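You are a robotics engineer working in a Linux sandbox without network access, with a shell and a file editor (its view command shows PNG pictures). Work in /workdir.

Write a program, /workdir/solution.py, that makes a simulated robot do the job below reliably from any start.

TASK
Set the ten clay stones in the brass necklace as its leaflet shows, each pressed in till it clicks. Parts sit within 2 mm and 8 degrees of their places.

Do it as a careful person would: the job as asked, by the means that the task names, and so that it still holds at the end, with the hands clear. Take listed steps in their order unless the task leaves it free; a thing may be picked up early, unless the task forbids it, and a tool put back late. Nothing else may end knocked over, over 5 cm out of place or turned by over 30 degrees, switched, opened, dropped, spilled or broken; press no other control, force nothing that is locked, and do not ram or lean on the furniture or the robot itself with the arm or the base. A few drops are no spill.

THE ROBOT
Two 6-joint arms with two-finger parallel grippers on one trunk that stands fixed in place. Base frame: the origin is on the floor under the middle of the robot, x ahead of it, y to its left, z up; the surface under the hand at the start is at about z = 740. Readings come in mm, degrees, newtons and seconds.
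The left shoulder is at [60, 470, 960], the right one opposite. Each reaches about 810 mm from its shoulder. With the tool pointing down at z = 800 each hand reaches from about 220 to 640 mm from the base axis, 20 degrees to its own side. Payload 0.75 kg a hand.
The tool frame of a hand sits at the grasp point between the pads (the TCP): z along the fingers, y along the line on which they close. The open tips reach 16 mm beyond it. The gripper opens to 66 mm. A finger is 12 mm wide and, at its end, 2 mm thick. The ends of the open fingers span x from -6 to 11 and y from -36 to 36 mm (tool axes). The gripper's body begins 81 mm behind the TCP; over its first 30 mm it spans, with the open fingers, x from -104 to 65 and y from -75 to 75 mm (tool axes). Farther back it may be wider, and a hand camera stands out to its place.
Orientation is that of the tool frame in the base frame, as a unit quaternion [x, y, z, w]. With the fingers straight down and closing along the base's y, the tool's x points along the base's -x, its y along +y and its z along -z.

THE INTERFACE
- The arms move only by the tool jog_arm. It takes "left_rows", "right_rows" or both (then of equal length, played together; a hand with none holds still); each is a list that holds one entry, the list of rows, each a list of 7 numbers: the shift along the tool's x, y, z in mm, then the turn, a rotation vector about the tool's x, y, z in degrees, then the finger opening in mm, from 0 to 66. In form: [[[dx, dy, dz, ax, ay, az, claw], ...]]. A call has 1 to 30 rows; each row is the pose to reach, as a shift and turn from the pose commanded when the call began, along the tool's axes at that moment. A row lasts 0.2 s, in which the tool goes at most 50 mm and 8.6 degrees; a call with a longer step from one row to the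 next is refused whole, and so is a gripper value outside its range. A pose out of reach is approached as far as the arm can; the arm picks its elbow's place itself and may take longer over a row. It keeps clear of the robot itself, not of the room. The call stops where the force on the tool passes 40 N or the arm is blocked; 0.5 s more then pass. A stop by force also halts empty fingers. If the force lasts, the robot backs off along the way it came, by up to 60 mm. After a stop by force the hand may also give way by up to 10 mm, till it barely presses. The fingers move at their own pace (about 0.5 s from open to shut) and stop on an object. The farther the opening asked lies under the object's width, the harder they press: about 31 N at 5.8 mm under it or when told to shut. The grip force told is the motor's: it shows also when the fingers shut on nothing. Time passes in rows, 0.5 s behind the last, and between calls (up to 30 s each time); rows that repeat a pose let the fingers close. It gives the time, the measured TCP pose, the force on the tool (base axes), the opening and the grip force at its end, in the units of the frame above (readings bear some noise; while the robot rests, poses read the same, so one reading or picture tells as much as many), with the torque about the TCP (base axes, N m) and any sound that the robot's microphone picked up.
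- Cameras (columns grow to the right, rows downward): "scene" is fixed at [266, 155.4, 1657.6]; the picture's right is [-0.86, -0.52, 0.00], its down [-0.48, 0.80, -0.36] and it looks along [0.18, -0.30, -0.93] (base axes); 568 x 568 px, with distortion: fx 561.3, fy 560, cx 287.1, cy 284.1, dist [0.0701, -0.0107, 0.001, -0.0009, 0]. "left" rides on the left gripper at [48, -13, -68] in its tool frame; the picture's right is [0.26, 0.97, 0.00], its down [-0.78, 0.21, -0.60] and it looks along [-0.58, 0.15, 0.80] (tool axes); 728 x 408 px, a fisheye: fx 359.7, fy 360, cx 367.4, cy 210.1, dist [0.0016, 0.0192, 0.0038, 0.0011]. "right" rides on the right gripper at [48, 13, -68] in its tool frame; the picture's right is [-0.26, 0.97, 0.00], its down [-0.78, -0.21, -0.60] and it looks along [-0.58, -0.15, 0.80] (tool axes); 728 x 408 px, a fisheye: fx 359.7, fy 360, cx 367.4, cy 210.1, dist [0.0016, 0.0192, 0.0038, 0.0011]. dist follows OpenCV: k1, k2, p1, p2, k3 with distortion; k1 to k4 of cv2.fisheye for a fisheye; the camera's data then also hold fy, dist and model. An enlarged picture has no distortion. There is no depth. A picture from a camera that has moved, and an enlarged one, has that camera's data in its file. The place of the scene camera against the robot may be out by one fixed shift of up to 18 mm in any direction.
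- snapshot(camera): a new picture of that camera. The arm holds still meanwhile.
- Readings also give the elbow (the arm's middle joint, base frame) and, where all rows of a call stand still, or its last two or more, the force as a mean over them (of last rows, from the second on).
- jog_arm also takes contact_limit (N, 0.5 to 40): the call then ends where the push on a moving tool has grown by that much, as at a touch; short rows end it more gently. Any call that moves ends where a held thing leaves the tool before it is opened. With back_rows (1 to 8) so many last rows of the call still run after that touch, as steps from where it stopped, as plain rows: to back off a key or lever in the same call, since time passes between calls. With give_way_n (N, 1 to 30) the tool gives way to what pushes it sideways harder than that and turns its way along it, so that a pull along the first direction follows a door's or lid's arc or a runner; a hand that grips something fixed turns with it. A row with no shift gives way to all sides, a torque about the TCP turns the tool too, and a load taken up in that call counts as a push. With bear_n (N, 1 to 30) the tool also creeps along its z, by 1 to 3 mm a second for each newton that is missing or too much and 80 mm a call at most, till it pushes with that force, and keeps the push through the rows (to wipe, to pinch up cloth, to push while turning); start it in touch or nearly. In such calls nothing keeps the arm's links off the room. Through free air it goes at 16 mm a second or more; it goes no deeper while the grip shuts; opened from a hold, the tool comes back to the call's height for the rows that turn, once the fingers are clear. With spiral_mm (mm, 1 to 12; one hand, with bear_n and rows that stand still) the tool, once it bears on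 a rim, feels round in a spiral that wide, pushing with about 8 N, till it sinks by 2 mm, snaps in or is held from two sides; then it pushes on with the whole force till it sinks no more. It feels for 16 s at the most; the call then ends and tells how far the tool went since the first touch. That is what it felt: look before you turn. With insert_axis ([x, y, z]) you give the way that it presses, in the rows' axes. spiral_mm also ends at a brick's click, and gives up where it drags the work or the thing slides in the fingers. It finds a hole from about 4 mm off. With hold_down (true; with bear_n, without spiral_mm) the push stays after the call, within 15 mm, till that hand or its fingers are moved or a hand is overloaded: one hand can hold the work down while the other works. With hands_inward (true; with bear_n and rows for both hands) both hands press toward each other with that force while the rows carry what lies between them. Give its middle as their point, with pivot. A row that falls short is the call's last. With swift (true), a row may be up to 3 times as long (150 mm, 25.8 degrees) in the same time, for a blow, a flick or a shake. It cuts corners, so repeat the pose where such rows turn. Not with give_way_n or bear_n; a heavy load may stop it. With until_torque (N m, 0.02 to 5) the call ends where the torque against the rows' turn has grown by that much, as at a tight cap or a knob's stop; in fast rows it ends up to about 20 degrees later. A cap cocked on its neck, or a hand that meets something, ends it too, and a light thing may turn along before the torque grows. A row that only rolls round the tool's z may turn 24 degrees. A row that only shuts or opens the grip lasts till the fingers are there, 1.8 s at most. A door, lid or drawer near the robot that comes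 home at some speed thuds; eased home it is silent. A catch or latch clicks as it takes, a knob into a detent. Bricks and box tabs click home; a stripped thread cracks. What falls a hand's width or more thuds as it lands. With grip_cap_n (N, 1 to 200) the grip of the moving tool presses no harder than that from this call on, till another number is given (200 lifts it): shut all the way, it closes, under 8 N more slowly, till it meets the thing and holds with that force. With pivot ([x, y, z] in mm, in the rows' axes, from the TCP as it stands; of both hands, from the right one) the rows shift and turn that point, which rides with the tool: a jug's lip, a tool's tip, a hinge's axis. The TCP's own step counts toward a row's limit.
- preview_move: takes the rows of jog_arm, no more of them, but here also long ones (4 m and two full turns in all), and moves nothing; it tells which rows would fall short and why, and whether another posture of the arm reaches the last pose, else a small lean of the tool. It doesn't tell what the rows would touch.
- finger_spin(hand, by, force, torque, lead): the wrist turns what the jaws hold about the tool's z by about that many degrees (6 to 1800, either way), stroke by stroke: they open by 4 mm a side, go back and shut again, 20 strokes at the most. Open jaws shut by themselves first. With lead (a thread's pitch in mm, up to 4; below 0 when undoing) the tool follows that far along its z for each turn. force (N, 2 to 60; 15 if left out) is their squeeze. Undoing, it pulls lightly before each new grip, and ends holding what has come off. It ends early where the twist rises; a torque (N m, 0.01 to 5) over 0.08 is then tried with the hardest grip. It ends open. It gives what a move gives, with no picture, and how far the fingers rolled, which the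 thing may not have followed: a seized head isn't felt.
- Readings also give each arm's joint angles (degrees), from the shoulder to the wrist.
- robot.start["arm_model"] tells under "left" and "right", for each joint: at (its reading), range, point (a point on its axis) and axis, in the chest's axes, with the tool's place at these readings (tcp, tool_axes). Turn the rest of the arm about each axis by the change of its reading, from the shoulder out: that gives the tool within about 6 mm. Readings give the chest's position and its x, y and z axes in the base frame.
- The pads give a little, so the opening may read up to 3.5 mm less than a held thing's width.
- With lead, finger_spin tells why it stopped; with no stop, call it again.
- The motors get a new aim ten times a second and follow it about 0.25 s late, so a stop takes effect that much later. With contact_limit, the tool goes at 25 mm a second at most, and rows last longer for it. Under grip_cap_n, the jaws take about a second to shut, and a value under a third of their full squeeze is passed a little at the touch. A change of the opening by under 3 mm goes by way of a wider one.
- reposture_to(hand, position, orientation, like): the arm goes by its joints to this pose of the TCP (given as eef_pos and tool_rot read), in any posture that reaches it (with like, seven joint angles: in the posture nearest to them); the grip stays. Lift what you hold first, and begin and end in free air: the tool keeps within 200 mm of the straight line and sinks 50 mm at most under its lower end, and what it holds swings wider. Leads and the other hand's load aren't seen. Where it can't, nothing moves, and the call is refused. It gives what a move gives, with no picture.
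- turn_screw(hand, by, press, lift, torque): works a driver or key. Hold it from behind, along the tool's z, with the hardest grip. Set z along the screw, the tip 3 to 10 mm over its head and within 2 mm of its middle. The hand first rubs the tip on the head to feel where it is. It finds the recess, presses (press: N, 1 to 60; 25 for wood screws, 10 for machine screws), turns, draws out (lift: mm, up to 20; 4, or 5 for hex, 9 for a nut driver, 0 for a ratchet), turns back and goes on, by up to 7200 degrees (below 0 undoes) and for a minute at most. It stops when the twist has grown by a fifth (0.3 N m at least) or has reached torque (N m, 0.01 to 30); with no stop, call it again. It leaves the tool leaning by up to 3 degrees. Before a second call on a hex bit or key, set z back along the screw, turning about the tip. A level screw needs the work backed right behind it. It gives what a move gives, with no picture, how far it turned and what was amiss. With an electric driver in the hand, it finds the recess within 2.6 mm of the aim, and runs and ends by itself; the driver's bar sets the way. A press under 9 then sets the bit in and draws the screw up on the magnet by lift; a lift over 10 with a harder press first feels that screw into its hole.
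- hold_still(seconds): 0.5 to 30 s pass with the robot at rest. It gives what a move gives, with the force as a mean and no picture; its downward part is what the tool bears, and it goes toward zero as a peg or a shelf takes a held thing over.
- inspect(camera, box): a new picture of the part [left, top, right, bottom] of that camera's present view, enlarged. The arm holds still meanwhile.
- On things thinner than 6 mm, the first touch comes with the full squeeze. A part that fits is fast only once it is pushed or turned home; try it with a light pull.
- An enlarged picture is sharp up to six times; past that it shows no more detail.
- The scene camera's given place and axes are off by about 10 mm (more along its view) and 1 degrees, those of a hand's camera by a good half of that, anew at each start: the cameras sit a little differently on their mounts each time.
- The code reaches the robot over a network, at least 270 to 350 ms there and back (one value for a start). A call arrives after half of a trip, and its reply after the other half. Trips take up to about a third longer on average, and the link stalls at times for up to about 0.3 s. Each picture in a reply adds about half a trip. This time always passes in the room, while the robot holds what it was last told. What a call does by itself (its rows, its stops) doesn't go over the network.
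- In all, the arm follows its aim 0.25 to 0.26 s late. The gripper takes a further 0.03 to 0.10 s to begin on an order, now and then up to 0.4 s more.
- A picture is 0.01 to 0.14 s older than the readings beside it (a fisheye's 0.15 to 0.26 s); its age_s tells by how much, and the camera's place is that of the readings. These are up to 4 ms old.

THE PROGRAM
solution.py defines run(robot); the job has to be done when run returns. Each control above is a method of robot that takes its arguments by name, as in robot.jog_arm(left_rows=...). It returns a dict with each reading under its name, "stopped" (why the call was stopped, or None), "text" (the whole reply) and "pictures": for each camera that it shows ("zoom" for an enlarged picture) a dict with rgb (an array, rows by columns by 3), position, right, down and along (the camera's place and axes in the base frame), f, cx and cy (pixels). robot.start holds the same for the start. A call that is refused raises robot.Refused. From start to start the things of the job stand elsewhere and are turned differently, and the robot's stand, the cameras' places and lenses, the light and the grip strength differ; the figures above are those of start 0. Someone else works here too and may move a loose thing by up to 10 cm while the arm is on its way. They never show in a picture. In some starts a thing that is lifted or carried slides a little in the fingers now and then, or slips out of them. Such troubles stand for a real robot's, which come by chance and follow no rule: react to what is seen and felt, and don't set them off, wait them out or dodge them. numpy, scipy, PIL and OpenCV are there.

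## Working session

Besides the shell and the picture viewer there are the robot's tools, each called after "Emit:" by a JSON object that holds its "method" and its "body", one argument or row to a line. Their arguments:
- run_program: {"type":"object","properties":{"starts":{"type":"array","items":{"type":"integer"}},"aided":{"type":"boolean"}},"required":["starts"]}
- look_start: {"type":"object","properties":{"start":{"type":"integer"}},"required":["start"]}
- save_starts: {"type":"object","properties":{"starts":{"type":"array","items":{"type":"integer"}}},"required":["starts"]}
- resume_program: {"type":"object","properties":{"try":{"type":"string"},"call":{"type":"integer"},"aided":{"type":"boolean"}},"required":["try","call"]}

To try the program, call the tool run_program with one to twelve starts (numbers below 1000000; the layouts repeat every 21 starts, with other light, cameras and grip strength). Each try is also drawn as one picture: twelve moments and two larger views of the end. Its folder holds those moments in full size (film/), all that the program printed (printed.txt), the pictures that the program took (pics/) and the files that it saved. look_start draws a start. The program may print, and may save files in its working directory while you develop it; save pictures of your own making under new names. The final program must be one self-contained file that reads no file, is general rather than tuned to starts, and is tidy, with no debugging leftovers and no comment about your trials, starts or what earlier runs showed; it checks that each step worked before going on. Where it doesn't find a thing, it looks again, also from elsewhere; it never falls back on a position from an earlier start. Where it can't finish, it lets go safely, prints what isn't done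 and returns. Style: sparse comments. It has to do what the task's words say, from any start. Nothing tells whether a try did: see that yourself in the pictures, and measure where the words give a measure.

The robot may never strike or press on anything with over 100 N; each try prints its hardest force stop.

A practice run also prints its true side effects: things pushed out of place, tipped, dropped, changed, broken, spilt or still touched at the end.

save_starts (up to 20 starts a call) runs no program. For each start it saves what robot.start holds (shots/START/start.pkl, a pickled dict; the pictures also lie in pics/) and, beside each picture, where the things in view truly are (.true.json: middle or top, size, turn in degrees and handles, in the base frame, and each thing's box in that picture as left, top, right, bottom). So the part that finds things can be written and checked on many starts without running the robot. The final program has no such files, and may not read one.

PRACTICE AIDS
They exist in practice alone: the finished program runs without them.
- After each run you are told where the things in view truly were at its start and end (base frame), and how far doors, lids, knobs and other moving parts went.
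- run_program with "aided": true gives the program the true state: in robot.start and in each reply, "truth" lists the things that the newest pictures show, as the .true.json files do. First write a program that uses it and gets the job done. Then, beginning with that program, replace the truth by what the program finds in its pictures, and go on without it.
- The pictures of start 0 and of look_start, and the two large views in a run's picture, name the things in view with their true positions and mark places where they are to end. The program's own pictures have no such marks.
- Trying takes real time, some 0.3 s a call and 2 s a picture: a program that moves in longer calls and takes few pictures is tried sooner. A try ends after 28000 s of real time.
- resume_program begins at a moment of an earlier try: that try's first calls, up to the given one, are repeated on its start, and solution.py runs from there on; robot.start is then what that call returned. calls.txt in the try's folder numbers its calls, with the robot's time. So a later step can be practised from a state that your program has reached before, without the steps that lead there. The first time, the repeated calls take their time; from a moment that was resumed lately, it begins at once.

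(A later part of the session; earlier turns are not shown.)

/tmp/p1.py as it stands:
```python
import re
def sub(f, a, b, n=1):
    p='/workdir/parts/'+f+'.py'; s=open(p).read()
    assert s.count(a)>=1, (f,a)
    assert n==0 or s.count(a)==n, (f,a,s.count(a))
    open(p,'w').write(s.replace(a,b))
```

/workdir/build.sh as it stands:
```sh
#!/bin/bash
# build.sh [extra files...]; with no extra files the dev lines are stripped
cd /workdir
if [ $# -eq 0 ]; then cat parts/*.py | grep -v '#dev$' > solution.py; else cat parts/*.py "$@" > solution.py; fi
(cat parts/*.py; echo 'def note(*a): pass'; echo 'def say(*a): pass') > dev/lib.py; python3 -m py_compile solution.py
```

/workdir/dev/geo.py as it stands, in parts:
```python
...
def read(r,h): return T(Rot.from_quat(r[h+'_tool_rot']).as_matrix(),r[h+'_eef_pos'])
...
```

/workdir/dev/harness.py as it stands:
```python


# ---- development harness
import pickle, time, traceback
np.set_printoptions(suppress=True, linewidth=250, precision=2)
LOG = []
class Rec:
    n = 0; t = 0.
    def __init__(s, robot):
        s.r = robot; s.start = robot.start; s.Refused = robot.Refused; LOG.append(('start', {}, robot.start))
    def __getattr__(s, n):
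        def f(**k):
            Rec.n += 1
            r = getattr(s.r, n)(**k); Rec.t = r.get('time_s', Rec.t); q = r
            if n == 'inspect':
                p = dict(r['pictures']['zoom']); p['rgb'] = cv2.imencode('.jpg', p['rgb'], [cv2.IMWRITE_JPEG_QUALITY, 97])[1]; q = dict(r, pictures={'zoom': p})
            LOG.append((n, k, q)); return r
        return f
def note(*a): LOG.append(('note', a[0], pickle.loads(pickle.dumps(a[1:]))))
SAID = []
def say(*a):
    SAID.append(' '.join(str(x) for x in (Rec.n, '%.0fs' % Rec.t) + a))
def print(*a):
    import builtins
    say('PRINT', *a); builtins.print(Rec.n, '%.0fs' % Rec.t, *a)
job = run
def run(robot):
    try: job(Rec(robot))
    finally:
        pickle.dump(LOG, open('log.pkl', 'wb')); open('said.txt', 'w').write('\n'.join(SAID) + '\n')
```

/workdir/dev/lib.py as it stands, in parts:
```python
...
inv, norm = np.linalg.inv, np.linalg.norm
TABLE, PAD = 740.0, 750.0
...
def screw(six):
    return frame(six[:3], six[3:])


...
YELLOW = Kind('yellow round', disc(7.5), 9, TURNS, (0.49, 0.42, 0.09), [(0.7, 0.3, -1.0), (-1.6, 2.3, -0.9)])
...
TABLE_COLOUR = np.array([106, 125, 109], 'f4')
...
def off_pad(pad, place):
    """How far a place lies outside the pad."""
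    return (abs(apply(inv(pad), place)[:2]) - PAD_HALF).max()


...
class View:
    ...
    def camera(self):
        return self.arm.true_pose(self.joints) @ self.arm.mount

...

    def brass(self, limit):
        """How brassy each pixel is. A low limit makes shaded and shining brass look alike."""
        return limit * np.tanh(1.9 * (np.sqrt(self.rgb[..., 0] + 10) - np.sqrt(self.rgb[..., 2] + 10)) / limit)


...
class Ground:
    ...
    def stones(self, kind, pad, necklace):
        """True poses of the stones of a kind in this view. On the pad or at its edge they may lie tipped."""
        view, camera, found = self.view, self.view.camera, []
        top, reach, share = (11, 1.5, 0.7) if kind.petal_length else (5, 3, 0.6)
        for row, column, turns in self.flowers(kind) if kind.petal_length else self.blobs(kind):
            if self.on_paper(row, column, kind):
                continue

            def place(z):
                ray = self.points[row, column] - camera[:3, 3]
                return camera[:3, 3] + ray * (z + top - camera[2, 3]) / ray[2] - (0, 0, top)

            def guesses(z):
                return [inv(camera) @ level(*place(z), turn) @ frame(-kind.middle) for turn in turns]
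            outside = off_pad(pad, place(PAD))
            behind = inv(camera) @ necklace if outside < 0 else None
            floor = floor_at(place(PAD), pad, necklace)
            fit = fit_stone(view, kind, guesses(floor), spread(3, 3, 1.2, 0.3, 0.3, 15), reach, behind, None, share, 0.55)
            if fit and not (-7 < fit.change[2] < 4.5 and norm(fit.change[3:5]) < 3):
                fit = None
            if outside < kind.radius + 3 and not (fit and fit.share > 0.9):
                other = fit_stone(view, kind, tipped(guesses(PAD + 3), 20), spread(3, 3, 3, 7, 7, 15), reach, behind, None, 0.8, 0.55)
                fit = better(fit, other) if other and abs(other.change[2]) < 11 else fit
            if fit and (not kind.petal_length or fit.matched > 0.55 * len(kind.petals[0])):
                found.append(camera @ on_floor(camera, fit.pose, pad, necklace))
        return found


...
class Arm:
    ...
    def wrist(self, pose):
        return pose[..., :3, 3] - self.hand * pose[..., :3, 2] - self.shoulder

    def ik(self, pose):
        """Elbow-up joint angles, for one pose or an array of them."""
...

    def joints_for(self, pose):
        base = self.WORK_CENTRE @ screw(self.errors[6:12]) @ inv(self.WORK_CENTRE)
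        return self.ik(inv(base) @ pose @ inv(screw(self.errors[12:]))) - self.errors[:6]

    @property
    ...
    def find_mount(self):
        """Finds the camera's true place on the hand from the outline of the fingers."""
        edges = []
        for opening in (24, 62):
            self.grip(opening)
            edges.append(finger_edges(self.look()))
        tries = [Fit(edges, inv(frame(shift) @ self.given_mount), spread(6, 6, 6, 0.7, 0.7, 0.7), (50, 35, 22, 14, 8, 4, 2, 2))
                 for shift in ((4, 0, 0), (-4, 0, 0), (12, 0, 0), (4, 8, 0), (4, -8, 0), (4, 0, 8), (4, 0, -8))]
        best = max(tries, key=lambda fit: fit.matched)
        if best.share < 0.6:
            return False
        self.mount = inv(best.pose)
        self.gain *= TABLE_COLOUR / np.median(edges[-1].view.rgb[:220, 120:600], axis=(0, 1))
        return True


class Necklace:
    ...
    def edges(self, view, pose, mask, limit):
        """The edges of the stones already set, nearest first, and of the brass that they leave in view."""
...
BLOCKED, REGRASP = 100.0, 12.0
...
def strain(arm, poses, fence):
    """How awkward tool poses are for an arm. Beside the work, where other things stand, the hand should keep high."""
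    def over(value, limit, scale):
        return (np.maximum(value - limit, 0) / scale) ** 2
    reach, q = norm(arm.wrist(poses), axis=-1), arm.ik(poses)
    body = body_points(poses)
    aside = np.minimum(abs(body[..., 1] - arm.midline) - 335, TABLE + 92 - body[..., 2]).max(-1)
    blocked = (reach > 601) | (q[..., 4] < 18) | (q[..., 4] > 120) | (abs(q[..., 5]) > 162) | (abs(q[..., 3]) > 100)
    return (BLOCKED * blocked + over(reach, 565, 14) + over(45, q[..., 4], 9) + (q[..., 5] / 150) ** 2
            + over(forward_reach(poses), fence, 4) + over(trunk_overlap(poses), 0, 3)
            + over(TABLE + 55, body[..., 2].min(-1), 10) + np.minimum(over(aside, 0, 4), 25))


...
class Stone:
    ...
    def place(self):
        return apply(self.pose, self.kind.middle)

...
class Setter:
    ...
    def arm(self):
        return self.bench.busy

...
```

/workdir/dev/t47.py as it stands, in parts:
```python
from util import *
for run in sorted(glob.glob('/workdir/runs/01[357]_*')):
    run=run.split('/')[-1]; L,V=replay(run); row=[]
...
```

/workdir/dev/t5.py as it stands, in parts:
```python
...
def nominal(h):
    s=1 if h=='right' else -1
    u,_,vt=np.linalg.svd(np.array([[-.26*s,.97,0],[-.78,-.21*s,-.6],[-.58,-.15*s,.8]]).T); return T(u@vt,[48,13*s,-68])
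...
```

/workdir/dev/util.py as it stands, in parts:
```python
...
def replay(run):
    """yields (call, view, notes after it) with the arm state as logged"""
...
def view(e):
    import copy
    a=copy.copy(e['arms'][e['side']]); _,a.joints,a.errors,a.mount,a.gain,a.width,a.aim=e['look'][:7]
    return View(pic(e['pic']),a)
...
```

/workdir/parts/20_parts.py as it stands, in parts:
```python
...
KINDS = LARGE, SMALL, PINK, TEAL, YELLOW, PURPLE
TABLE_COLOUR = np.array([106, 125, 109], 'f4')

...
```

```bash
cd /workdir && cat > /tmp/e3.py <<'EOF'
exec(open('/tmp/p1.py').read())
sub('40_arm','''        self.gain *= TABLE_COLOUR / np.median(edges[-1].view.rgb[:220, 120:600], axis=(0, 1))
''','''        self.gain *= TABLE_COLOUR / edges[-1].view.table_colour()
''')
sub('30_vision','''    def brass(self, limit):''','''    def table_colour(self):
        """The colour of the greenest large surface."""
        rgb = cv2.resize(self.rgb, (90, 90), interpolation=cv2.INTER_AREA).reshape(-1, 3)
        green = np.log(rgb + 10) @ (-1, 2, -1)
        return np.median(rgb[abs(green - np.percentile(green, 85)) < 0.06], axis=0)

    def brass(self, limit):''')
sub('40_arm','''    def joints_for(self, pose):
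        base = self.WORK_CENTRE @ screw(self.errors[6:12]) @ inv(self.WORK_CENTRE)
        return self.ik(inv(base) @ pose @ inv(screw(self.errors[12:]))) - self.errors[:6]
''','''    def nominal(self, pose):
        base = self.WORK_CENTRE @ screw(self.errors[6:12]) @ inv(self.WORK_CENTRE)
        return inv(base) @ pose @ inv(screw(self.errors[12:]))

    def joints_for(self, pose):
        return self.ik(self.nominal(pose)) - self.errors[:6]
''')
sub('60_plan','''    reach, q = norm(arm.wrist(poses), axis=-1), arm.ik(poses)
''','''    reach, q = norm(arm.wrist(arm.nominal(poses)), axis=-1), arm.joints_for(poses)
''')
sub('60_plan','''    blocked = (reach > 601) | (q[..., 4] < 18) | (q[..., 4] > 120) | (abs(q[..., 5]) > 162) | (abs(q[..., 3]) > 100)
    return (BLOCKED * blocked + over(reach, 565, 14) + over(45, q[..., 4], 9) + (q[..., 5] / 150) ** 2
''','''    blocked = (reach > 601) | (q < (-175, -100, 0, -100, 18, -162)).any(-1) | (q > (175, 69, 175, 100, 120, 162)).any(-1)
    return (BLOCKED * blocked + over(reach, 565, 14) + over(q[..., 1], 63, 2) + over(45, q[..., 4], 9) + (q[..., 5] / 150) ** 2
''')
sub('30_vision','''            outside = off_pad(pad, place(PAD))
''','''            outside = off_pad(pad, place(PAD))
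            if kind is YELLOW and outside < -20 and norm(place(PAD) - camera[:3, 3]) > 250:
                continue
''')
EOF
cd dev; python3 t41.py > /tmp/before.txt; python3 /tmp/e3.py && ../build.sh dev/harness.py; python3 t41.py > /tmp/after.txt; diff <(cut -d' ' -f1,5- /tmp/before.txt) <(cut -d' ' -f1,5- /tmp/after.txt)
cat > t49.py <<'EOF'
from util import *
for run in sorted(glob.glob('/workdir/runs/01[357]_*')):
    run=run.split('/')[-1]; L,V=replay(run); row=[]
    for side in('left','right'):
        cs=[c for c in V if V[c]['side']==side]
        v=view(V[cs[1]]); g=TABLE_COLOUR/v.table_colour(); g0=view(V[cs[2]]).arm.gain; r=g/g0
        row+=[r/r[1],round(float(r[1]),2)]
    print(run,*row)
EOF
python3 t49.py
```

```text
1c1
< 0 l:r-16(1) s:l-28(4) s:r-12(1) p:l28(6) p:l-8(14)>r-20 t:l-32(9) t:r-20(7) y:l-32(8) y:r-20(3) p:r-8(0)
---
> 0 l:r-16(1) s:l-28(4) s:r-12(1) p:l-32(7) p:l-8(14)>r-20 t:l-36(11) t:r-20L(13) y:l-32(10) y:r-20(3) p:r-8(0)
3c3
< 2 l:r8(0) s:l-8(0) s:r0(0) p:r-32(7) p:r0(0) t:l-12(1) t:r-16(1) y:l-16(1) y:r4(0) p:l-8(1)
---
> 2 l:r8(0) s:l-8(0) s:r0(0) p:r-36(9) p:r0(0) t:l-12(1) t:r-16(1) y:l-16(1) y:r4(0) p:l-8(1)
8c8
< 7 l:r-8(1) s:l16(2) s:r4(0) p:l20(2) p:r-28(5) t:l24(3) t:l0(13)>r-12 y:r-36(12) y:r-12(1) p:l-20(15)>r-12
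---
> 7 l:r-8(1) s:l16(2) s:r4(0) p:l20(2) p:r-28(6) t:l24(3) t:l0(13)>r-12 y:r-36(18) y:r-12(1) p:l-20(15)>r-12
12c12
< 11 l:r0(0) s:l-20(2) s:r8(0) p:l-20(2) p:r8(0) t:l24(5) t:r4(0) y:l24(3) y:r0(0) p:l-16(11)
---
> 11 l:r0(0) s:l-20(2) s:r8(0) p:l-20(2) p:r8(0) t:l28(5) t:r4(0) y:l24(3) y:r0(0) p:l-16(16)
14,15c14,15
< 13 l:r-8(1) s:l-24(3) s:r0(0) p:l20(2) p:r0(0) t:l-20(5) t:r-8(1) y:l-24(3) y:r-12(1) p:l12(13)
< 14 l:l-28(5) s:l-28(4) s:r-12(1) p:l28(6) p:l-32(20)>r-20 t:l-32(9) t:r-16(2) y:l-32(7) y:r-20(3) p:l-20(6)
---
> 13 l:r-8(1) s:l-24(3) s:r0(0) p:l20(2) p:r0(0) t:l-20(5) t:r-8(1) y:l-24(3) y:r-12(1) p:l12(17)>r-12
> 14 l:l-28(5) s:l-28(4) s:r-12(1) p:l-32(7) p:l-32(21)>r-20 t:l-36(11) t:r-16(2) y:l-32(7) y:r-20(3) p:l-20(6)
013_start0 [1. 1. 1.] 1.01 [1. 1. 1.] 1.02
013_start10 [1.01 1.   1.01] 1.05 [1.   1.   1.01] 1.02
013_start11 [1.01 1.   1.01] 1.04 [1.   1.   1.01] 1.04
013_start12 [1.   1.   1.01] 1.02 [1.   1.   1.01] 1.01
013_start13 [1.01 1.   1.01] 1.05 [0.99 1.   1.  ] 1.04
013_start14 [1. 1. 1.] 1.01 [1.01 1.   1.01] 1.03
013_start19 [1.01 1.   1.01] 1.04 [1.01 1.   1.01] 1.02
013_start2 [1.01 1.   1.01] 1.05 [1. 1. 1.] 1.04
013_start3 [1.   1.   1.01] 1.01 [1. 1. 1.] 1.03
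013_start6 [1. 1. 1.] 1.06 [1. 1. 1.] 1.03
013_start7 [1.01 1.   1.02] 1.06 [1.   1.   1.01] 1.04
013_start8 [1.   1.   1.01] 1.04 [1.   1.   1.01] 1.02
015_start10 [1.01 1.   1.01] 1.05 [1.   1.   1.01] 1.02
015_start13 [1.01 1.   1.01] 1.05 [0.99 1.   1.  ] 1.04
015_start15 [1.   1.   1.01] 1.03 [1.   1.   1.01] 1.03
015_start17 [1.02 1.   1.01] 1.04 [1. 1. 1.] 1.04
015_start18 [1.01 1.   1.01] 1.05 [1.01 1.   1.01] 1.03
015_start19 [1.01 1.   1.01] 1.04 [1.01 1.   1.01] 1.02
015_start28 [1. 1. 1.] 1.05 [1.01 1.   1.01] 1.03
015_start32 [1.01 1.   1.01] 1.04 [1.   1.   1.01] 1.03
015_start33 [1.   1.   1.01] 1.03 [1. 1. 1.] 1.02
015_start35 [1. 1. 1.] 0.99 [1.01 1.   1.  ] 0.99
015_start6 [1. 1. 1.] 1.06 [1.   1.   1.01] 1.03
015_start8 [1.   1.   1.01] 1.04 [1.   1.   1.01] 1.02
017_start21 [1. 1. 1.] 1.03 [1.18 1.   1.07] 0.73
017_start22 [1.01 1.   1.01] 1.04 [1. 1. 1.] 1.02
017_start23 [1.   1.   1.01] 1.05 [1.01 1.   1.01] 1.02
017_start24 [1.01 1.   1.01] 1.01 [1. 1. 1.] 1.03
017_start26 [1.01 1.   1.01] 1.04 [1.   1.   1.01] 1.01
017_start27 [1.01 1.   1.01] 1.05 [1.   1.   1.01] 1.03
017_start29 [1.   1.   1.01] 1.03 [1. 1. 1.] 1.03
017_start30 [1.   1.   1.01] 1.05 [1. 1. 1.] 1.03
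017_start31 [1.01 1.   1.01] 1.03 [1.01 1.   1.01] 1.03
017_start34 [1.01 1.   1.02] 1.05 [1. 1. 1.] 1.04
017_start36 [1.   1.   1.01] 1.05 [1.   1.   1.01] 1.03
017_start37 [1.   1.   1.01] 1.03 [1.   1.   1.01] 1.02
```

```bash
cd /workdir && sed -i "s/TABLE_COLOUR = np.array(\[106, 125, 109\], 'f4')/TABLE_COLOUR = np.array([102, 121, 105], 'f4')/" parts/20_parts.py && ./build.sh dev/harness.py && grep -n "^TABLE_COLOUR" solution.py
```

```text
165:TABLE_COLOUR = np.array([102, 121, 105], 'f4')
```

Emit:
{"method": "run_program", "body": {
  "starts": [42,56,49,53,55,44,63,77,38,39,40,46]
}}

```text
start 42: the program ran to its end; ended at 670 s after 503 calls; force stops 0; side effects: none; picture: runs/018_start42/film.png
truly, at the start (base frame, mm): large daisy stone middle [587.0, -229.0, 745.0], turned 96.0 degrees; small daisy stone middle [587.0, 185.0, 745.0], turned -99.0 degrees; small daisy stone middle [424.0, -257.0, 745.0], turned -103.0 degrees; square pink stone middle [475.0, 174.0, 745.0], turned -114.0 degrees; square pink stone middle [454.0, 124.0, 745.0], turned -145.0 degrees; oval teal stone middle [564.0, 118.0, 745.0], turned -68.0 degrees; oval teal stone middle [626.0, -277.0, 745.0], turned 24.0 degrees; round yellow stone middle [647.0, 111.0, 745.0], turned 113.0 degrees; round yellow stone middle [382.0, -246.0, 745.0], turned -62.0 degrees; purple teardrop stone middle [525.0, -246.0, 745.0], turned -21.0 degrees; brass necklace middle [544.0, -40.0, 753.0], turned -90.0 degrees; setting pad middle [545.0, -40.0, 745.0], turned -90.0 degrees; brass piston middle [485.0, 305.0, 748.0], turned -90.0 degrees; die disc middle [575.0, 300.0, 757.0], turned -90.0 degrees; die rest middle [575.0, 300.0, 747.0], turned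 -90.0 degrees; extruder nozzle middle [515.0, 360.0, 749.0], turned -90.0 degrees
truly, at the end (base frame, mm): large daisy stone middle [499.0, -42.0, 757.0], turned -179.0 degrees; small daisy stone middle [512.0, -7.0, 757.0], turned -90.0 degrees; small daisy stone middle [513.0, -78.0, 757.0], turned 126.0 degrees; square pink stone middle [534.0, -103.0, 757.0], turned -180.0 degrees; square pink stone middle [534.0, 19.0, 757.0], turned 1.0 degrees; oval teal stone middle [563.0, 30.0, 757.0], turned -90.0 degrees; oval teal stone middle [564.0, -114.0, 757.0], turned 91.0 degrees; round yellow stone middle [590.0, 31.0, 757.0], turned 104.0 degrees; round yellow stone middle [591.0, -115.0, 757.0], turned 20.0 degrees; purple teardrop stone middle [459.0, -43.0, 757.0], turned -90.0 degrees; brass piston middle [485.0, 305.0, 748.0], turned -90.0 degrees; extruder nozzle middle [515.0, 360.0, 749.0], turned -90.0 degrees; extruder stand middle [575.0, 485.0, 765.0], turned -90.0 degrees; die disc middle [575.0, 300.0, 757.0], turned -90.0 degrees; die rest middle [575.0, 300.0, 747.0], turned -90.0 degrees; extruder barrel middle [645.0, 355.0, 783.0], turned -90.0 degrees
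33 66s Trying again: the large daisy stone is not where it was.
212 311s Trying again: the fingers did not get round the teal oval stone.
287 400s Trying again: the teal oval stone did not enter its setting.
363 484s Trying again: the teal oval stone did not enter its setting.
406 534s Trying again: the yellow round stone is not between the fingers.
413 544s Trying again: the yellow round stone is not between the fingers.
503 670s All ten stones are set.

start 56: the program ran to its end; ended at 521 s after 328 calls; force stops 0; side effects: none; picture: runs/018_start56/film.png
truly, at the start (base frame, mm): large daisy stone middle [545.0, 127.0, 745.0], turned -27.0 degrees; small daisy stone middle [434.0, 105.0, 745.0], turned -92.0 degrees; small daisy stone middle [614.0, -251.0, 745.0], turned 12.0 degrees; square pink stone middle [514.0, 259.0, 745.0], turned 78.0 degrees; square pink stone middle [636.0, 125.0, 745.0], turned -2.0 degrees; oval teal stone middle [481.0, 161.0, 745.0], turned 143.0 degrees; oval teal stone middle [539.0, -291.0, 745.0], turned -17.0 degrees; round yellow stone middle [638.0, 205.0, 745.0], turned 40.0 degrees; round yellow stone middle [410.0, -238.0, 745.0], turned -48.0 degrees; purple teardrop stone middle [538.0, 213.0, 745.0], turned -116.0 degrees; brass necklace middle [544.0, -40.0, 753.0], turned -90.0 degrees; setting pad middle [545.0, -40.0, 745.0], turned -90.0 degrees; brass piston middle [485.0, 305.0, 748.0], turned -90.0 degrees; die disc middle [575.0, 300.0, 757.0], turned -90.0 degrees; die rest middle [575.0, 300.0, 747.0], turned -90.0 degrees; extruder nozzle middle [515.0, 360.0, 749.0], turned -90.0 degrees
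truly, at the end (base frame, mm): large daisy stone middle [499.0, -39.0, 757.0], turned -91.0 degrees; small daisy stone middle [512.0, -4.0, 757.0], turned -18.0 degrees; small daisy stone middle [511.0, -75.0, 759.0], turned 54.0 degrees; square pink stone middle [533.0, -101.0, 757.0], turned -90.0 degrees; square pink stone middle [534.0, 21.0, 757.0], turned 0.0 degrees; oval teal stone middle [563.0, 32.0, 757.0], turned -91.0 degrees; oval teal stone middle [562.0, -112.0, 757.0], turned -91.0 degrees; round yellow stone middle [590.0, 33.0, 757.0], turned -37.0 degrees; round yellow stone middle [589.0, -113.0, 757.0], turned -139.0 degrees; purple teardrop stone middle [458.0, -39.0, 757.0], turned -90.0 degrees; brass piston middle [485.0, 305.0, 748.0], turned -90.0 degrees; extruder nozzle middle [515.0, 360.0, 749.0], turned -90.0 degrees; extruder stand middle [575.0, 485.0, 765.0], turned -90.0 degrees; die disc middle [575.0, 300.0, 757.0], turned -90.0 degrees; die rest middle [575.0, 300.0, 747.0], turned -90.0 degrees; extruder barrel middle [645.0, 355.0, 783.0], turned -90.0 degrees
328 521s All ten stones are set.

start 49: the program ran to its end; ended at 548 s after 359 calls; force stops 0; side effects: none; picture: runs/018_start49/film.png
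truly, at the start (base frame, mm): large daisy stone middle [369.0, -204.0, 745.0], turned 102.0 degrees; small daisy stone middle [379.0, 220.0, 745.0], turned 35.0 degrees; small daisy stone middle [398.0, -318.0, 745.0], turned -120.0 degrees; square pink stone middle [368.0, 131.0, 745.0], turned 60.0 degrees; square pink stone middle [447.0, 164.0, 745.0], turned 95.0 degrees; oval teal stone middle [459.0, 223.0, 745.0], turned -167.0 degrees; oval teal stone middle [510.0, 142.0, 745.0], turned -22.0 degrees; round yellow stone middle [654.0, -92.0, 745.0], turned -51.0 degrees; round yellow stone middle [345.0, -148.0, 745.0], turned 180.0 degrees; purple teardrop stone middle [615.0, 162.0, 745.0], turned 81.0 degrees; brass necklace middle [494.0, -40.0, 753.0], turned -90.0 degrees; setting pad middle [495.0, -40.0, 745.0], turned -90.0 degrees; brass piston middle [435.0, 305.0, 748.0], turned -90.0 degrees; die disc middle [525.0, 300.0, 757.0], turned -90.0 degrees; die rest middle [525.0, 300.0, 747.0], turned -90.0 degrees; extruder nozzle middle [465.0, 360.0, 749.0], turned -90.0 degrees
truly, at the end (base frame, mm): large daisy stone middle [455.0, -40.0, 757.0], turned -179.0 degrees; small daisy stone middle [468.0, -4.0, 757.0], turned -161.0 degrees; small daisy stone middle [468.0, -76.0, 757.0], turned -161.0 degrees; square pink stone middle [489.0, -101.0, 757.0], turned 90.0 degrees; square pink stone middle [489.0, 21.0, 757.0], turned -177.0 degrees; oval teal stone middle [518.0, 32.0, 757.0], turned 91.0 degrees; oval teal stone middle [518.0, -112.0, 757.0], turned -90.0 degrees; round yellow stone middle [545.0, 33.0, 757.0], turned -58.0 degrees; round yellow stone middle [545.0, -113.0, 757.0], turned -127.0 degrees; purple teardrop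 stone middle [414.0, -40.0, 757.0], turned -90.0 degrees; extruder nozzle middle [465.0, 360.0, 749.0], turned -90.0 degrees; brass piston middle [435.0, 305.0, 748.0], turned -90.0 degrees; extruder stand middle [525.0, 485.0, 765.0], turned -90.0 degrees; die disc middle [525.0, 300.0, 757.0], turned -90.0 degrees; die rest middle [525.0, 300.0, 747.0], turned -90.0 degrees; extruder barrel middle [595.0, 355.0, 783.0], turned -90.0 degrees
280 429s Trying again: the fingers did not get round the yellow round stone.
359 548s All ten stones are set.

start 53: the program ran to its end; ended at 461 s after 303 calls; force stops 0; side effects: none; picture: runs/018_start53/film.png
truly, at the start (base frame, mm): large daisy stone middle [522.0, -243.0, 745.0], turned 162.0 degrees; small daisy stone middle [561.0, 75.0, 745.0], turned 88.0 degrees; small daisy stone middle [371.0, -303.0, 745.0], turned -72.0 degrees; square pink stone middle [406.0, 62.0, 745.0], turned 97.0 degrees; square pink stone middle [340.0, -259.0, 745.0], turned -178.0 degrees; oval teal stone middle [496.0, 148.0, 745.0], turned 155.0 degrees; oval teal stone middle [388.0, -253.0, 745.0], turned 153.0 degrees; round yellow stone middle [400.0, 217.0, 745.0], turned -158.0 degrees; round yellow stone middle [278.0, -60.0, 745.0], turned 107.0 degrees; purple teardrop stone middle [544.0, 126.0, 745.0], turned 179.0 degrees; brass necklace middle [444.0, -90.0, 753.0], turned -90.0 degrees; setting pad middle [445.0, -90.0, 745.0], turned -90.0 degrees; brass piston middle [385.0, 255.0, 748.0], turned -90.0 degrees; die disc middle [475.0, 250.0, 757.0], turned -90.0 degrees; die rest middle [475.0, 250.0, 747.0], turned -90.0 degrees; extruder nozzle middle [415.0, 310.0, 749.0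], turned -90.0 degrees
truly, at the end (base frame, mm): large daisy stone middle [399.0, -89.0, 757.0], turned -177.0 degrees; small daisy stone middle [411.0, -53.0, 757.0], turned 55.0 degrees; small daisy stone middle [414.0, -124.0, 757.0], turned -16.0 degrees; square pink stone middle [431.0, -27.0, 757.0], turned 3.0 degrees; square pink stone middle [437.0, -149.0, 757.0], turned 92.0 degrees; oval teal stone middle [460.0, -15.0, 757.0], turned 93.0 degrees; oval teal stone middle [466.0, -158.0, 757.0], turned 93.0 degrees; round yellow stone middle [487.0, -12.0, 757.0], turned 133.0 degrees; round yellow stone middle [493.0, -158.0, 757.0], turned 73.0 degrees; purple teardrop stone middle [359.0, -91.0, 757.0], turned -87.0 degrees; extruder nozzle middle [415.0, 310.0, 749.0], turned -90.0 degrees; extruder stand middle [475.0, 435.0, 765.0], turned -90.0 degrees; brass piston middle [385.0, 255.0, 748.0], turned -90.0 degrees; die disc middle [475.0, 250.0, 757.0], turned -90.0 degrees; die rest middle [475.0, 250.0, 747.0], turned -90.0 degrees; brass necklace middle [443.0, -87.0, 753.0], turned -87.0 degrees
135 205s Trying again: the pink square stone is not where it was.
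303 460s All ten stones are set.

start 55: the program ran to its end; ended at 493 s after 310 calls; force stops 0; side effects: none; picture: runs/018_start55/film.png
truly, at the start (base frame, mm): large daisy stone middle [325.0, -168.0, 745.0], turned -138.0 degrees; small daisy stone middle [599.0, 116.0, 745.0], turned -7.0 degrees; small daisy stone middle [322.0, -101.0, 745.0], turned 98.0 degrees; square pink stone middle [433.0, 168.0, 745.0], turned -80.0 degrees; square pink stone middle [448.0, -216.0, 745.0], turned 105.0 degrees; oval teal stone middle [539.0, 150.0, 745.0], turned -132.0 degrees; oval teal stone middle [357.0, -265.0, 745.0], turned -152.0 degrees; round yellow stone middle [499.0, 220.0, 745.0], turned 125.0 degrees; round yellow stone middle [324.0, -47.0, 745.0], turned 61.0 degrees; purple teardrop stone middle [630.0, 231.0, 745.0], turned -172.0 degrees; brass necklace middle [494.0, -40.0, 753.0], turned -90.0 degrees; setting pad middle [495.0, -40.0, 745.0], turned -90.0 degrees; brass piston middle [435.0, 305.0, 748.0], turned -90.0 degrees; die disc middle [525.0, 300.0, 757.0], turned -90.0 degrees; die rest middle [525.0, 300.0, 747.0], turned -90.0 degrees; extruder nozzle middle [465.0, 360.0, 749.0], turned -90.0 degrees
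truly, at the end (base frame, mm): large daisy stone middle [449.0, -41.0, 757.0], turned -46.0 degrees; small daisy stone middle [463.0, -5.0, 757.0], turned -91.0 degrees; small daisy stone middle [461.0, -77.0, 757.0], turned 125.0 degrees; square pink stone middle [485.0, 19.0, 757.0], turned 89.0 degrees; square pink stone middle [482.0, -102.0, 757.0], turned 89.0 degrees; oval teal stone middle [515.0, 30.0, 757.0], turned -92.0 degrees; oval teal stone middle [511.0, -114.0, 757.0], turned -90.0 degrees; round yellow stone middle [542.0, 30.0, 757.0], turned 70.0 degrees; round yellow stone middle [538.0, -116.0, 757.0], turned 78.0 degrees; purple teardrop stone middle [408.0, -40.0, 757.0], turned -92.0 degrees; extruder nozzle middle [465.0, 360.0, 749.0], turned -90.0 degrees; brass piston middle [435.0, 305.0, 748.0], turned -90.0 degrees; extruder stand middle [525.0, 485.0, 765.0], turned -90.0 degrees; die disc middle [525.0, 300.0, 757.0], turned -90.0 degrees; die rest middle [525.0, 300.0, 747.0], turned -90.0 degrees; extruder barrel middle [595.0, 355.0, 783.0], turned -90.0 degrees
310 493s All ten stones are set.

start 44: the program ran to its end; ended at 469 s after 302 calls; force stops 0; side effects: none; picture: runs/018_start44/film.png
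truly, at the start (base frame, mm): large daisy stone middle [292.0, -241.0, 745.0], turned 2.0 degrees; small daisy stone middle [547.0, 143.0, 745.0], turned -67.0 degrees; small daisy stone middle [287.0, 18.0, 745.0], turned 41.0 degrees; square pink stone middle [625.0, -73.0, 745.0], turned -65.0 degrees; square pink stone middle [468.0, -267.0, 745.0], turned -178.0 degrees; oval teal stone middle [281.0, -28.0, 745.0], turned 166.0 degrees; oval teal stone middle [613.0, -194.0, 745.0], turned -43.0 degrees; round yellow stone middle [500.0, 235.0, 745.0], turned -138.0 degrees; round yellow stone middle [388.0, -264.0, 745.0], turned -32.0 degrees; purple teardrop stone middle [427.0, 212.0, 745.0], turned -3.0 degrees; extruder stand middle [475.0, 485.0, 765.0], turned -90.0 degrees; label stand middle [445.0, 823.0, 771.0], turned -90.0 degrees; extruder nozzle middle [415.0, 360.0, 749.0], turned -90.0 degrees; extruder barrel middle [545.0, 355.0, 783.0], turned -90.0 degrees; brass piston middle [385.0, 305.0, 748.0], turned -90.0 degrees; extruder leaflet middle [724.0, 485.0, 873.0], turned -90.0 degrees
truly, at the end (base frame, mm): large daisy stone middle [399.0, -42.0, 757.0], turned 46.0 degrees; small daisy stone middle [412.0, -6.0, 757.0], turned -86.0 degrees; small daisy stone middle [413.0, -78.0, 757.0], turned 58.0 degrees; square pink stone middle [433.0, 19.0, 757.0], turned -90.0 degrees; square pink stone middle [435.0, -102.0, 757.0], turned -89.0 degrees; oval teal stone middle [462.0, 31.0, 757.0], turned -93.0 degrees; oval teal stone middle [464.0, -113.0, 757.0], turned -89.0 degrees; round yellow stone middle [489.0, 32.0, 757.0], turned 169.0 degrees; round yellow stone middle [491.0, -114.0, 757.0], turned -60.0 degrees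; purple teardrop stone middle [358.0, -43.0, 757.0], turned -89.0 degrees; extruder nozzle middle [415.0, 360.0, 749.0], turned -90.0 degrees; brass piston middle [385.0, 305.0, 748.0], turned -90.0 degrees; extruder stand middle [475.0, 485.0, 765.0], turned -90.0 degrees; die disc middle [475.0, 300.0, 757.0], turned -90.0 degrees; die rest middle [475.0, 300.0, 747.0], turned -90.0 degrees; extruder barrel middle [545.0, 355.0, 783.0], turned -90.0 degrees
302 469s All ten stones are set.

start 63: the program ran to its end; ended at 447 s after 311 calls; force stops 0; side effects: none; picture: runs/018_start63/film.png
truly, at the start (base frame, mm): large daisy stone middle [587.0, -229.0, 745.0], turned 96.0 degrees; small daisy stone middle [587.0, 185.0, 745.0], turned -99.0 degrees; small daisy stone middle [424.0, -257.0, 745.0], turned -103.0 degrees; square pink stone middle [475.0, 174.0, 745.0], turned -114.0 degrees; square pink stone middle [454.0, 124.0, 745.0], turned -145.0 degrees; oval teal stone middle [564.0, 118.0, 745.0], turned -68.0 degrees; oval teal stone middle [626.0, -277.0, 745.0], turned 24.0 degrees; round yellow stone middle [647.0, 111.0, 745.0], turned 113.0 degrees; round yellow stone middle [382.0, -246.0, 745.0], turned -62.0 degrees; purple teardrop stone middle [525.0, -246.0, 745.0], turned -21.0 degrees; brass necklace middle [544.0, -40.0, 753.0], turned -90.0 degrees; setting pad middle [545.0, -40.0, 745.0], turned -90.0 degrees; brass piston middle [485.0, 305.0, 748.0], turned -90.0 degrees; die disc middle [575.0, 300.0, 757.0], turned -90.0 degrees; die rest middle [575.0, 300.0, 747.0], turned -90.0 degrees
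truly, at the end (base frame, mm): large daisy stone middle [503.0, -40.0, 757.0], turned 133.0 degrees; small daisy stone middle [518.0, -5.0, 757.0], turned -94.0 degrees; small daisy stone middle [515.0, -77.0, 757.0], turned 123.0 degrees; square pink stone middle [535.0, -103.0, 757.0], turned 177.0 degrees; square pink stone middle [541.0, 19.0, 757.0], turned 179.0 degrees; oval teal stone middle [571.0, 28.0, 757.0], turned -94.0 degrees; oval teal stone middle [563.0, -115.0, 757.0], turned 86.0 degrees; round yellow stone middle [598.0, 28.0, 757.0], turned 104.0 degrees; round yellow stone middle [590.0, -118.0, 757.0], turned 16.0 degrees; purple teardrop stone middle [463.0, -38.0, 757.0], turned -92.0 degrees; brass piston middle [485.0, 305.0, 748.0], turned -90.0 degrees; extruder nozzle middle [515.0, 360.0, 749.0], turned -90.0 degrees; extruder stand middle [575.0, 485.0, 765.0], turned -90.0 degrees; die disc middle [575.0, 300.0, 757.0], turned -90.0 degrees; die rest middle [575.0, 300.0, 747.0], turned -90.0 degrees; extruder barrel middle [645.0, 355.0, 783.0], turned -90.0 degrees
311 447s All ten stones are set.

start 77: the program ran to its end; ended at 477 s after 308 calls; force stops 0; side effects: none; picture: runs/018_start77/film.png
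truly, at the start (base frame, mm): large daisy stone middle [545.0, 127.0, 745.0], turned -27.0 degrees; small daisy stone middle [434.0, 105.0, 745.0], turned -92.0 degrees; small daisy stone middle [614.0, -251.0, 745.0], turned 12.0 degrees; square pink stone middle [514.0, 259.0, 745.0], turned 78.0 degrees; square pink stone middle [636.0, 125.0, 745.0], turned -2.0 degrees; oval teal stone middle [481.0, 161.0, 745.0], turned 143.0 degrees; oval teal stone middle [539.0, -291.0, 745.0], turned -17.0 degrees; round yellow stone middle [638.0, 205.0, 745.0], turned 40.0 degrees; round yellow stone middle [410.0, -238.0, 745.0], turned -48.0 degrees; purple teardrop stone middle [538.0, 213.0, 745.0], turned -116.0 degrees; brass necklace middle [544.0, -40.0, 753.0], turned -90.0 degrees; setting pad middle [545.0, -40.0, 745.0], turned -90.0 degrees; brass piston middle [485.0, 305.0, 748.0], turned -90.0 degrees; die disc middle [575.0, 300.0, 757.0], turned -90.0 degrees; die rest middle [575.0, 300.0, 747.0], turned -90.0 degrees; extruder nozzle middle [515.0, 360.0, 749.0], turned -90.0 degrees
truly, at the end (base frame, mm): large daisy stone middle [499.0, -39.0, 757.0], turned -89.0 degrees; small daisy stone middle [512.0, -3.0, 757.0], turned -18.0 degrees; small daisy stone middle [513.0, -74.0, 757.0], turned 56.0 degrees; square pink stone middle [534.0, -99.0, 757.0], turned -89.0 degrees; square pink stone middle [533.0, 22.0, 757.0], turned 1.0 degrees; oval teal stone middle [562.0, 34.0, 757.0], turned -90.0 degrees; oval teal stone middle [564.0, -110.0, 757.0], turned -89.0 degrees; round yellow stone middle [589.0, 35.0, 757.0], turned -4.0 degrees; round yellow stone middle [591.0, -111.0, 757.0], turned -128.0 degrees; purple teardrop stone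 middle [458.0, -39.0, 757.0], turned -89.0 degrees; brass piston middle [485.0, 305.0, 748.0], turned -90.0 degrees; extruder nozzle middle [515.0, 360.0, 749.0], turned -90.0 degrees; extruder stand middle [575.0, 485.0, 765.0], turned -90.0 degrees; die disc middle [575.0, 300.0, 757.0], turned -90.0 degrees; die rest middle [575.0, 300.0, 747.0], turned -90.0 degrees; extruder barrel middle [645.0, 355.0, 783.0], turned -90.0 degrees
308 476s All ten stones are set.

start 38: the program ran to its end; ended at 434 s after 279 calls; force stops 0; side effects: none; picture: runs/018_start38/film.png
truly, at the start (base frame, mm): large daisy stone middle [477.0, -188.0, 745.0], turned -156.0 degrees; small daisy stone middle [376.0, 104.0, 745.0], turned 65.0 degrees; small daisy stone middle [558.0, -198.0, 745.0], turned -65.0 degrees; square pink stone middle [377.0, 197.0, 745.0], turned 89.0 degrees; square pink stone middle [297.0, -35.0, 745.0], turned -92.0 degrees; oval teal stone middle [314.0, 149.0, 745.0], turned 116.0 degrees; oval teal stone middle [285.0, -139.0, 745.0], turned -150.0 degrees; round yellow stone middle [431.0, 112.0, 745.0], turned 29.0 degrees; round yellow stone middle [283.0, -243.0, 745.0], turned -80.0 degrees; purple teardrop stone middle [518.0, 165.0, 745.0], turned -30.0 degrees; brass necklace middle [444.0, -40.0, 753.0], turned -90.0 degrees; setting pad middle [445.0, -40.0, 745.0], turned -90.0 degrees; brass piston middle [385.0, 305.0, 748.0], turned -90.0 degrees; die disc middle [475.0, 300.0, 757.0], turned -90.0 degrees; die rest middle [475.0, 300.0, 747.0], turned -90.0 degrees; necklace leaflet middle [743.0, -34.0, 873.0], turned -89.0 degrees
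truly, at the end (base frame, mm): large daisy stone middle [399.0, -40.0, 757.0], turned -134.0 degrees; small daisy stone middle [412.0, -5.0, 757.0], turned -18.0 degrees; small daisy stone middle [413.0, -76.0, 757.0], turned -17.0 degrees; square pink stone middle [433.0, 21.0, 757.0], turned -90.0 degrees; square pink stone middle [434.0, -101.0, 757.0], turned -90.0 degrees; oval teal stone middle [463.0, 32.0, 757.0], turned -90.0 degrees; oval teal stone middle [463.0, -112.0, 757.0], turned 92.0 degrees; round yellow stone middle [489.0, 33.0, 757.0], turned 101.0 degrees; round yellow stone middle [490.0, -113.0, 757.0], turned -166.0 degrees; purple teardrop stone middle [359.0, -41.0, 757.0], turned -90.0 degrees; extruder nozzle middle [415.0, 360.0, 749.0], turned -90.0 degrees; brass piston middle [385.0, 305.0, 748.0], turned -90.0 degrees; extruder stand middle [475.0, 485.0, 765.0], turned -90.0 degrees; die disc middle [475.0, 300.0, 757.0], turned -90.0 degrees; die rest middle [475.0, 300.0, 747.0], turned -90.0 degrees; extruder barrel middle [545.0, 355.0, 783.0], turned -90.0 degrees
279 434s All ten stones are set.

start 39: the program ran to its end; ended at 417 s after 277 calls; force stops 0; side effects: none; picture: runs/018_start39/film.png
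truly, at the start (base frame, mm): large daisy stone middle [405.0, 89.0, 745.0], turned 134.0 degrees; small daisy stone middle [281.0, 66.0, 745.0], turned 9.0 degrees; small daisy stone middle [285.0, -163.0, 745.0], turned -104.0 degrees; square pink stone middle [494.0, 60.0, 745.0], turned 170.0 degrees; square pink stone middle [399.0, -383.0, 745.0], turned 15.0 degrees; oval teal stone middle [337.0, 86.0, 745.0], turned -76.0 degrees; oval teal stone middle [473.0, -234.0, 745.0], turned 54.0 degrees; round yellow stone middle [565.0, 87.0, 745.0], turned 55.0 degrees; round yellow stone middle [416.0, -277.0, 745.0], turned 78.0 degrees; purple teardrop stone middle [290.0, 1.0, 745.0], turned 16.0 degrees; brass necklace middle [444.0, -90.0, 753.0], turned -90.0 degrees; setting pad middle [445.0, -90.0, 745.0], turned -90.0 degrees; brass piston middle [385.0, 255.0, 748.0], turned -90.0 degrees; die disc middle [475.0, 250.0, 757.0], turned -90.0 degrees; die rest middle [475.0, 250.0, 747.0], turned -90.0 degrees; extruder nozzle middle [415.0, 310.0, 749.0], turned -90.0 degrees
truly, at the end (base frame, mm): large daisy stone middle [398.0, -92.0, 757.0], turned -179.0 degrees; small daisy stone middle [411.0, -56.0, 757.0], turned -18.0 degrees; small daisy stone middle [411.0, -127.0, 757.0], turned -90.0 degrees; square pink stone middle [432.0, -31.0, 757.0], turned 90.0 degrees; square pink stone middle [433.0, -152.0, 757.0], turned 0.0 degrees; oval teal stone middle [461.0, -19.0, 757.0], turned -90.0 degrees; oval teal stone middle [462.0, -163.0, 757.0], turned 91.0 degrees; round yellow stone middle [488.0, -18.0, 757.0], turned 95.0 degrees; round yellow stone middle [489.0, -164.0, 757.0], turned 79.0 degrees; purple teardrop stone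 middle [357.0, -92.0, 757.0], turned -90.0 degrees; extruder nozzle middle [415.0, 310.0, 749.0], turned -90.0 degrees; extruder stand middle [475.0, 435.0, 765.0], turned -90.0 degrees; brass piston middle [385.0, 255.0, 748.0], turned -90.0 degrees; die disc middle [475.0, 250.0, 757.0], turned -90.0 degrees; die rest middle [475.0, 250.0, 747.0], turned -90.0 degrees; brass necklace middle [442.0, -91.0, 753.0], turned -90.0 degrees
277 417s All ten stones are set.

start 40: the program ran to its end; ended at 440 s after 296 calls; force stops 0; side effects: none; picture: runs/018_start40/film.png
truly, at the start (base frame, mm): large daisy stone middle [410.0, -344.0, 745.0], turned 24.0 degrees; small daisy stone middle [298.0, 261.0, 745.0], turned -120.0 degrees; small daisy stone middle [469.0, -325.0, 745.0], turned -80.0 degrees; square pink stone middle [455.0, 118.0, 745.0], turned 177.0 degrees; square pink stone middle [229.0, -148.0, 745.0], turned 119.0 degrees; oval teal stone middle [226.0, -33.0, 745.0], turned -175.0 degrees; oval teal stone middle [322.0, -232.0, 745.0], turned 131.0 degrees; round yellow stone middle [271.0, 159.0, 745.0], turned 131.0 degrees; round yellow stone middle [491.0, -222.0, 745.0], turned -65.0 degrees; purple teardrop stone middle [377.0, 171.0, 745.0], turned -49.0 degrees; brass necklace middle [394.0, -40.0, 753.0], turned -90.0 degrees; setting pad middle [395.0, -40.0, 745.0], turned -90.0 degrees; die disc middle [425.0, 300.0, 757.0], turned -90.0 degrees; necklace leaflet middle [707.0, -81.0, 873.0], turned -102.0 degrees; brass piston middle [335.0, 305.0, 748.0], turned -90.0 degrees; die rest middle [425.0, 300.0, 747.0], turned -90.0 degrees
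truly, at the end (base frame, mm): large daisy stone middle [351.0, -42.0, 757.0], turned 47.0 degrees; small daisy stone middle [364.0, -6.0, 757.0], turned 127.0 degrees; small daisy stone middle [365.0, -77.0, 757.0], turned -17.0 degrees; square pink stone middle [385.0, 20.0, 757.0], turned 92.0 degrees; square pink stone middle [387.0, -102.0, 757.0], turned -179.0 degrees; oval teal stone middle [414.0, 31.0, 757.0], turned -88.0 degrees; oval teal stone middle [416.0, -113.0, 757.0], turned 91.0 degrees; round yellow stone middle [441.0, 33.0, 757.0], turned 15.0 degrees; round yellow stone middle [443.0, -114.0, 757.0], turned -100.0 degrees; purple teardrop stone middle [310.0, -42.0, 757.0], turned -90.0 degrees; extruder nozzle middle [365.0, 360.0, 749.0], turned -90.0 degrees; brass piston middle [335.0, 305.0, 748.0], turned -90.0 degrees; extruder stand middle [425.0, 485.0, 765.0], turned -90.0 degrees; die disc middle [425.0, 300.0, 757.0], turned -90.0 degrees; die rest middle [425.0, 300.0, 747.0], turned -90.0 degrees; extruder barrel middle [495.0, 355.0, 783.0], turned -90.0 degrees
296 439s All ten stones are set.

start 46: the program ran to its end; ended at 479 s after 312 calls; force stops 0; side effects: none; picture: runs/018_start46/film.png
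truly, at the start (base frame, mm): large daisy stone middle [483.0, -299.0, 745.0], turned -4.0 degrees; small daisy stone middle [536.0, 183.0, 745.0], turned 90.0 degrees; small daisy stone middle [457.0, -213.0, 745.0], turned -56.0 degrees; square pink stone middle [377.0, 122.0, 745.0], turned 161.0 degrees; square pink stone middle [373.0, -249.0, 745.0], turned 128.0 degrees; oval teal stone middle [428.0, 123.0, 745.0], turned 104.0 degrees; oval teal stone middle [341.0, -194.0, 745.0], turned 179.0 degrees; round yellow stone middle [488.0, 227.0, 745.0], turned -136.0 degrees; round yellow stone middle [535.0, -202.0, 745.0], turned -65.0 degrees; purple teardrop stone middle [614.0, 170.0, 745.0], turned -54.0 degrees; brass necklace middle [494.0, -40.0, 753.0], turned -90.0 degrees; setting pad middle [495.0, -40.0, 745.0], turned -90.0 degrees; brass piston middle [435.0, 305.0, 748.0], turned -90.0 degrees; die disc middle [525.0, 300.0, 757.0], turned -90.0 degrees; die rest middle [525.0, 300.0, 747.0], turned -90.0 degrees; extruder nozzle middle [465.0, 360.0, 749.0], turned -90.0 degrees
truly, at the end (base frame, mm): large daisy stone middle [448.0, -41.0, 757.0], turned 0.0 degrees; small daisy stone middle [461.0, -6.0, 757.0], turned -19.0 degrees; small daisy stone middle [461.0, -77.0, 757.0], turned -18.0 degrees; square pink stone middle [482.0, 19.0, 757.0], turned -90.0 degrees; square pink stone middle [482.0, -102.0, 757.0], turned 90.0 degrees; oval teal stone middle [511.0, 31.0, 757.0], turned -93.0 degrees; oval teal stone middle [511.0, -113.0, 757.0], turned -90.0 degrees; round yellow stone middle [538.0, 32.0, 757.0], turned 163.0 degrees; round yellow stone middle [538.0, -115.0, 757.0], turned -73.0 degrees; purple teardrop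 stone middle [407.0, -42.0, 757.0], turned -92.0 degrees; extruder nozzle middle [465.0, 360.0, 749.0], turned -90.0 degrees; brass piston middle [435.0, 305.0, 748.0], turned -90.0 degrees; extruder stand middle [525.0, 485.0, 765.0], turned -90.0 degrees; die disc middle [525.0, 300.0, 757.0], turned -90.0 degrees; die rest middle [525.0, 300.0, 747.0], turned -90.0 degrees; extruder barrel middle [595.0, 355.0, 783.0], turned -90.0 degrees
55 99s Trying again: the small daisy stone is not where it was.
312 479s All ten stones are set.
```

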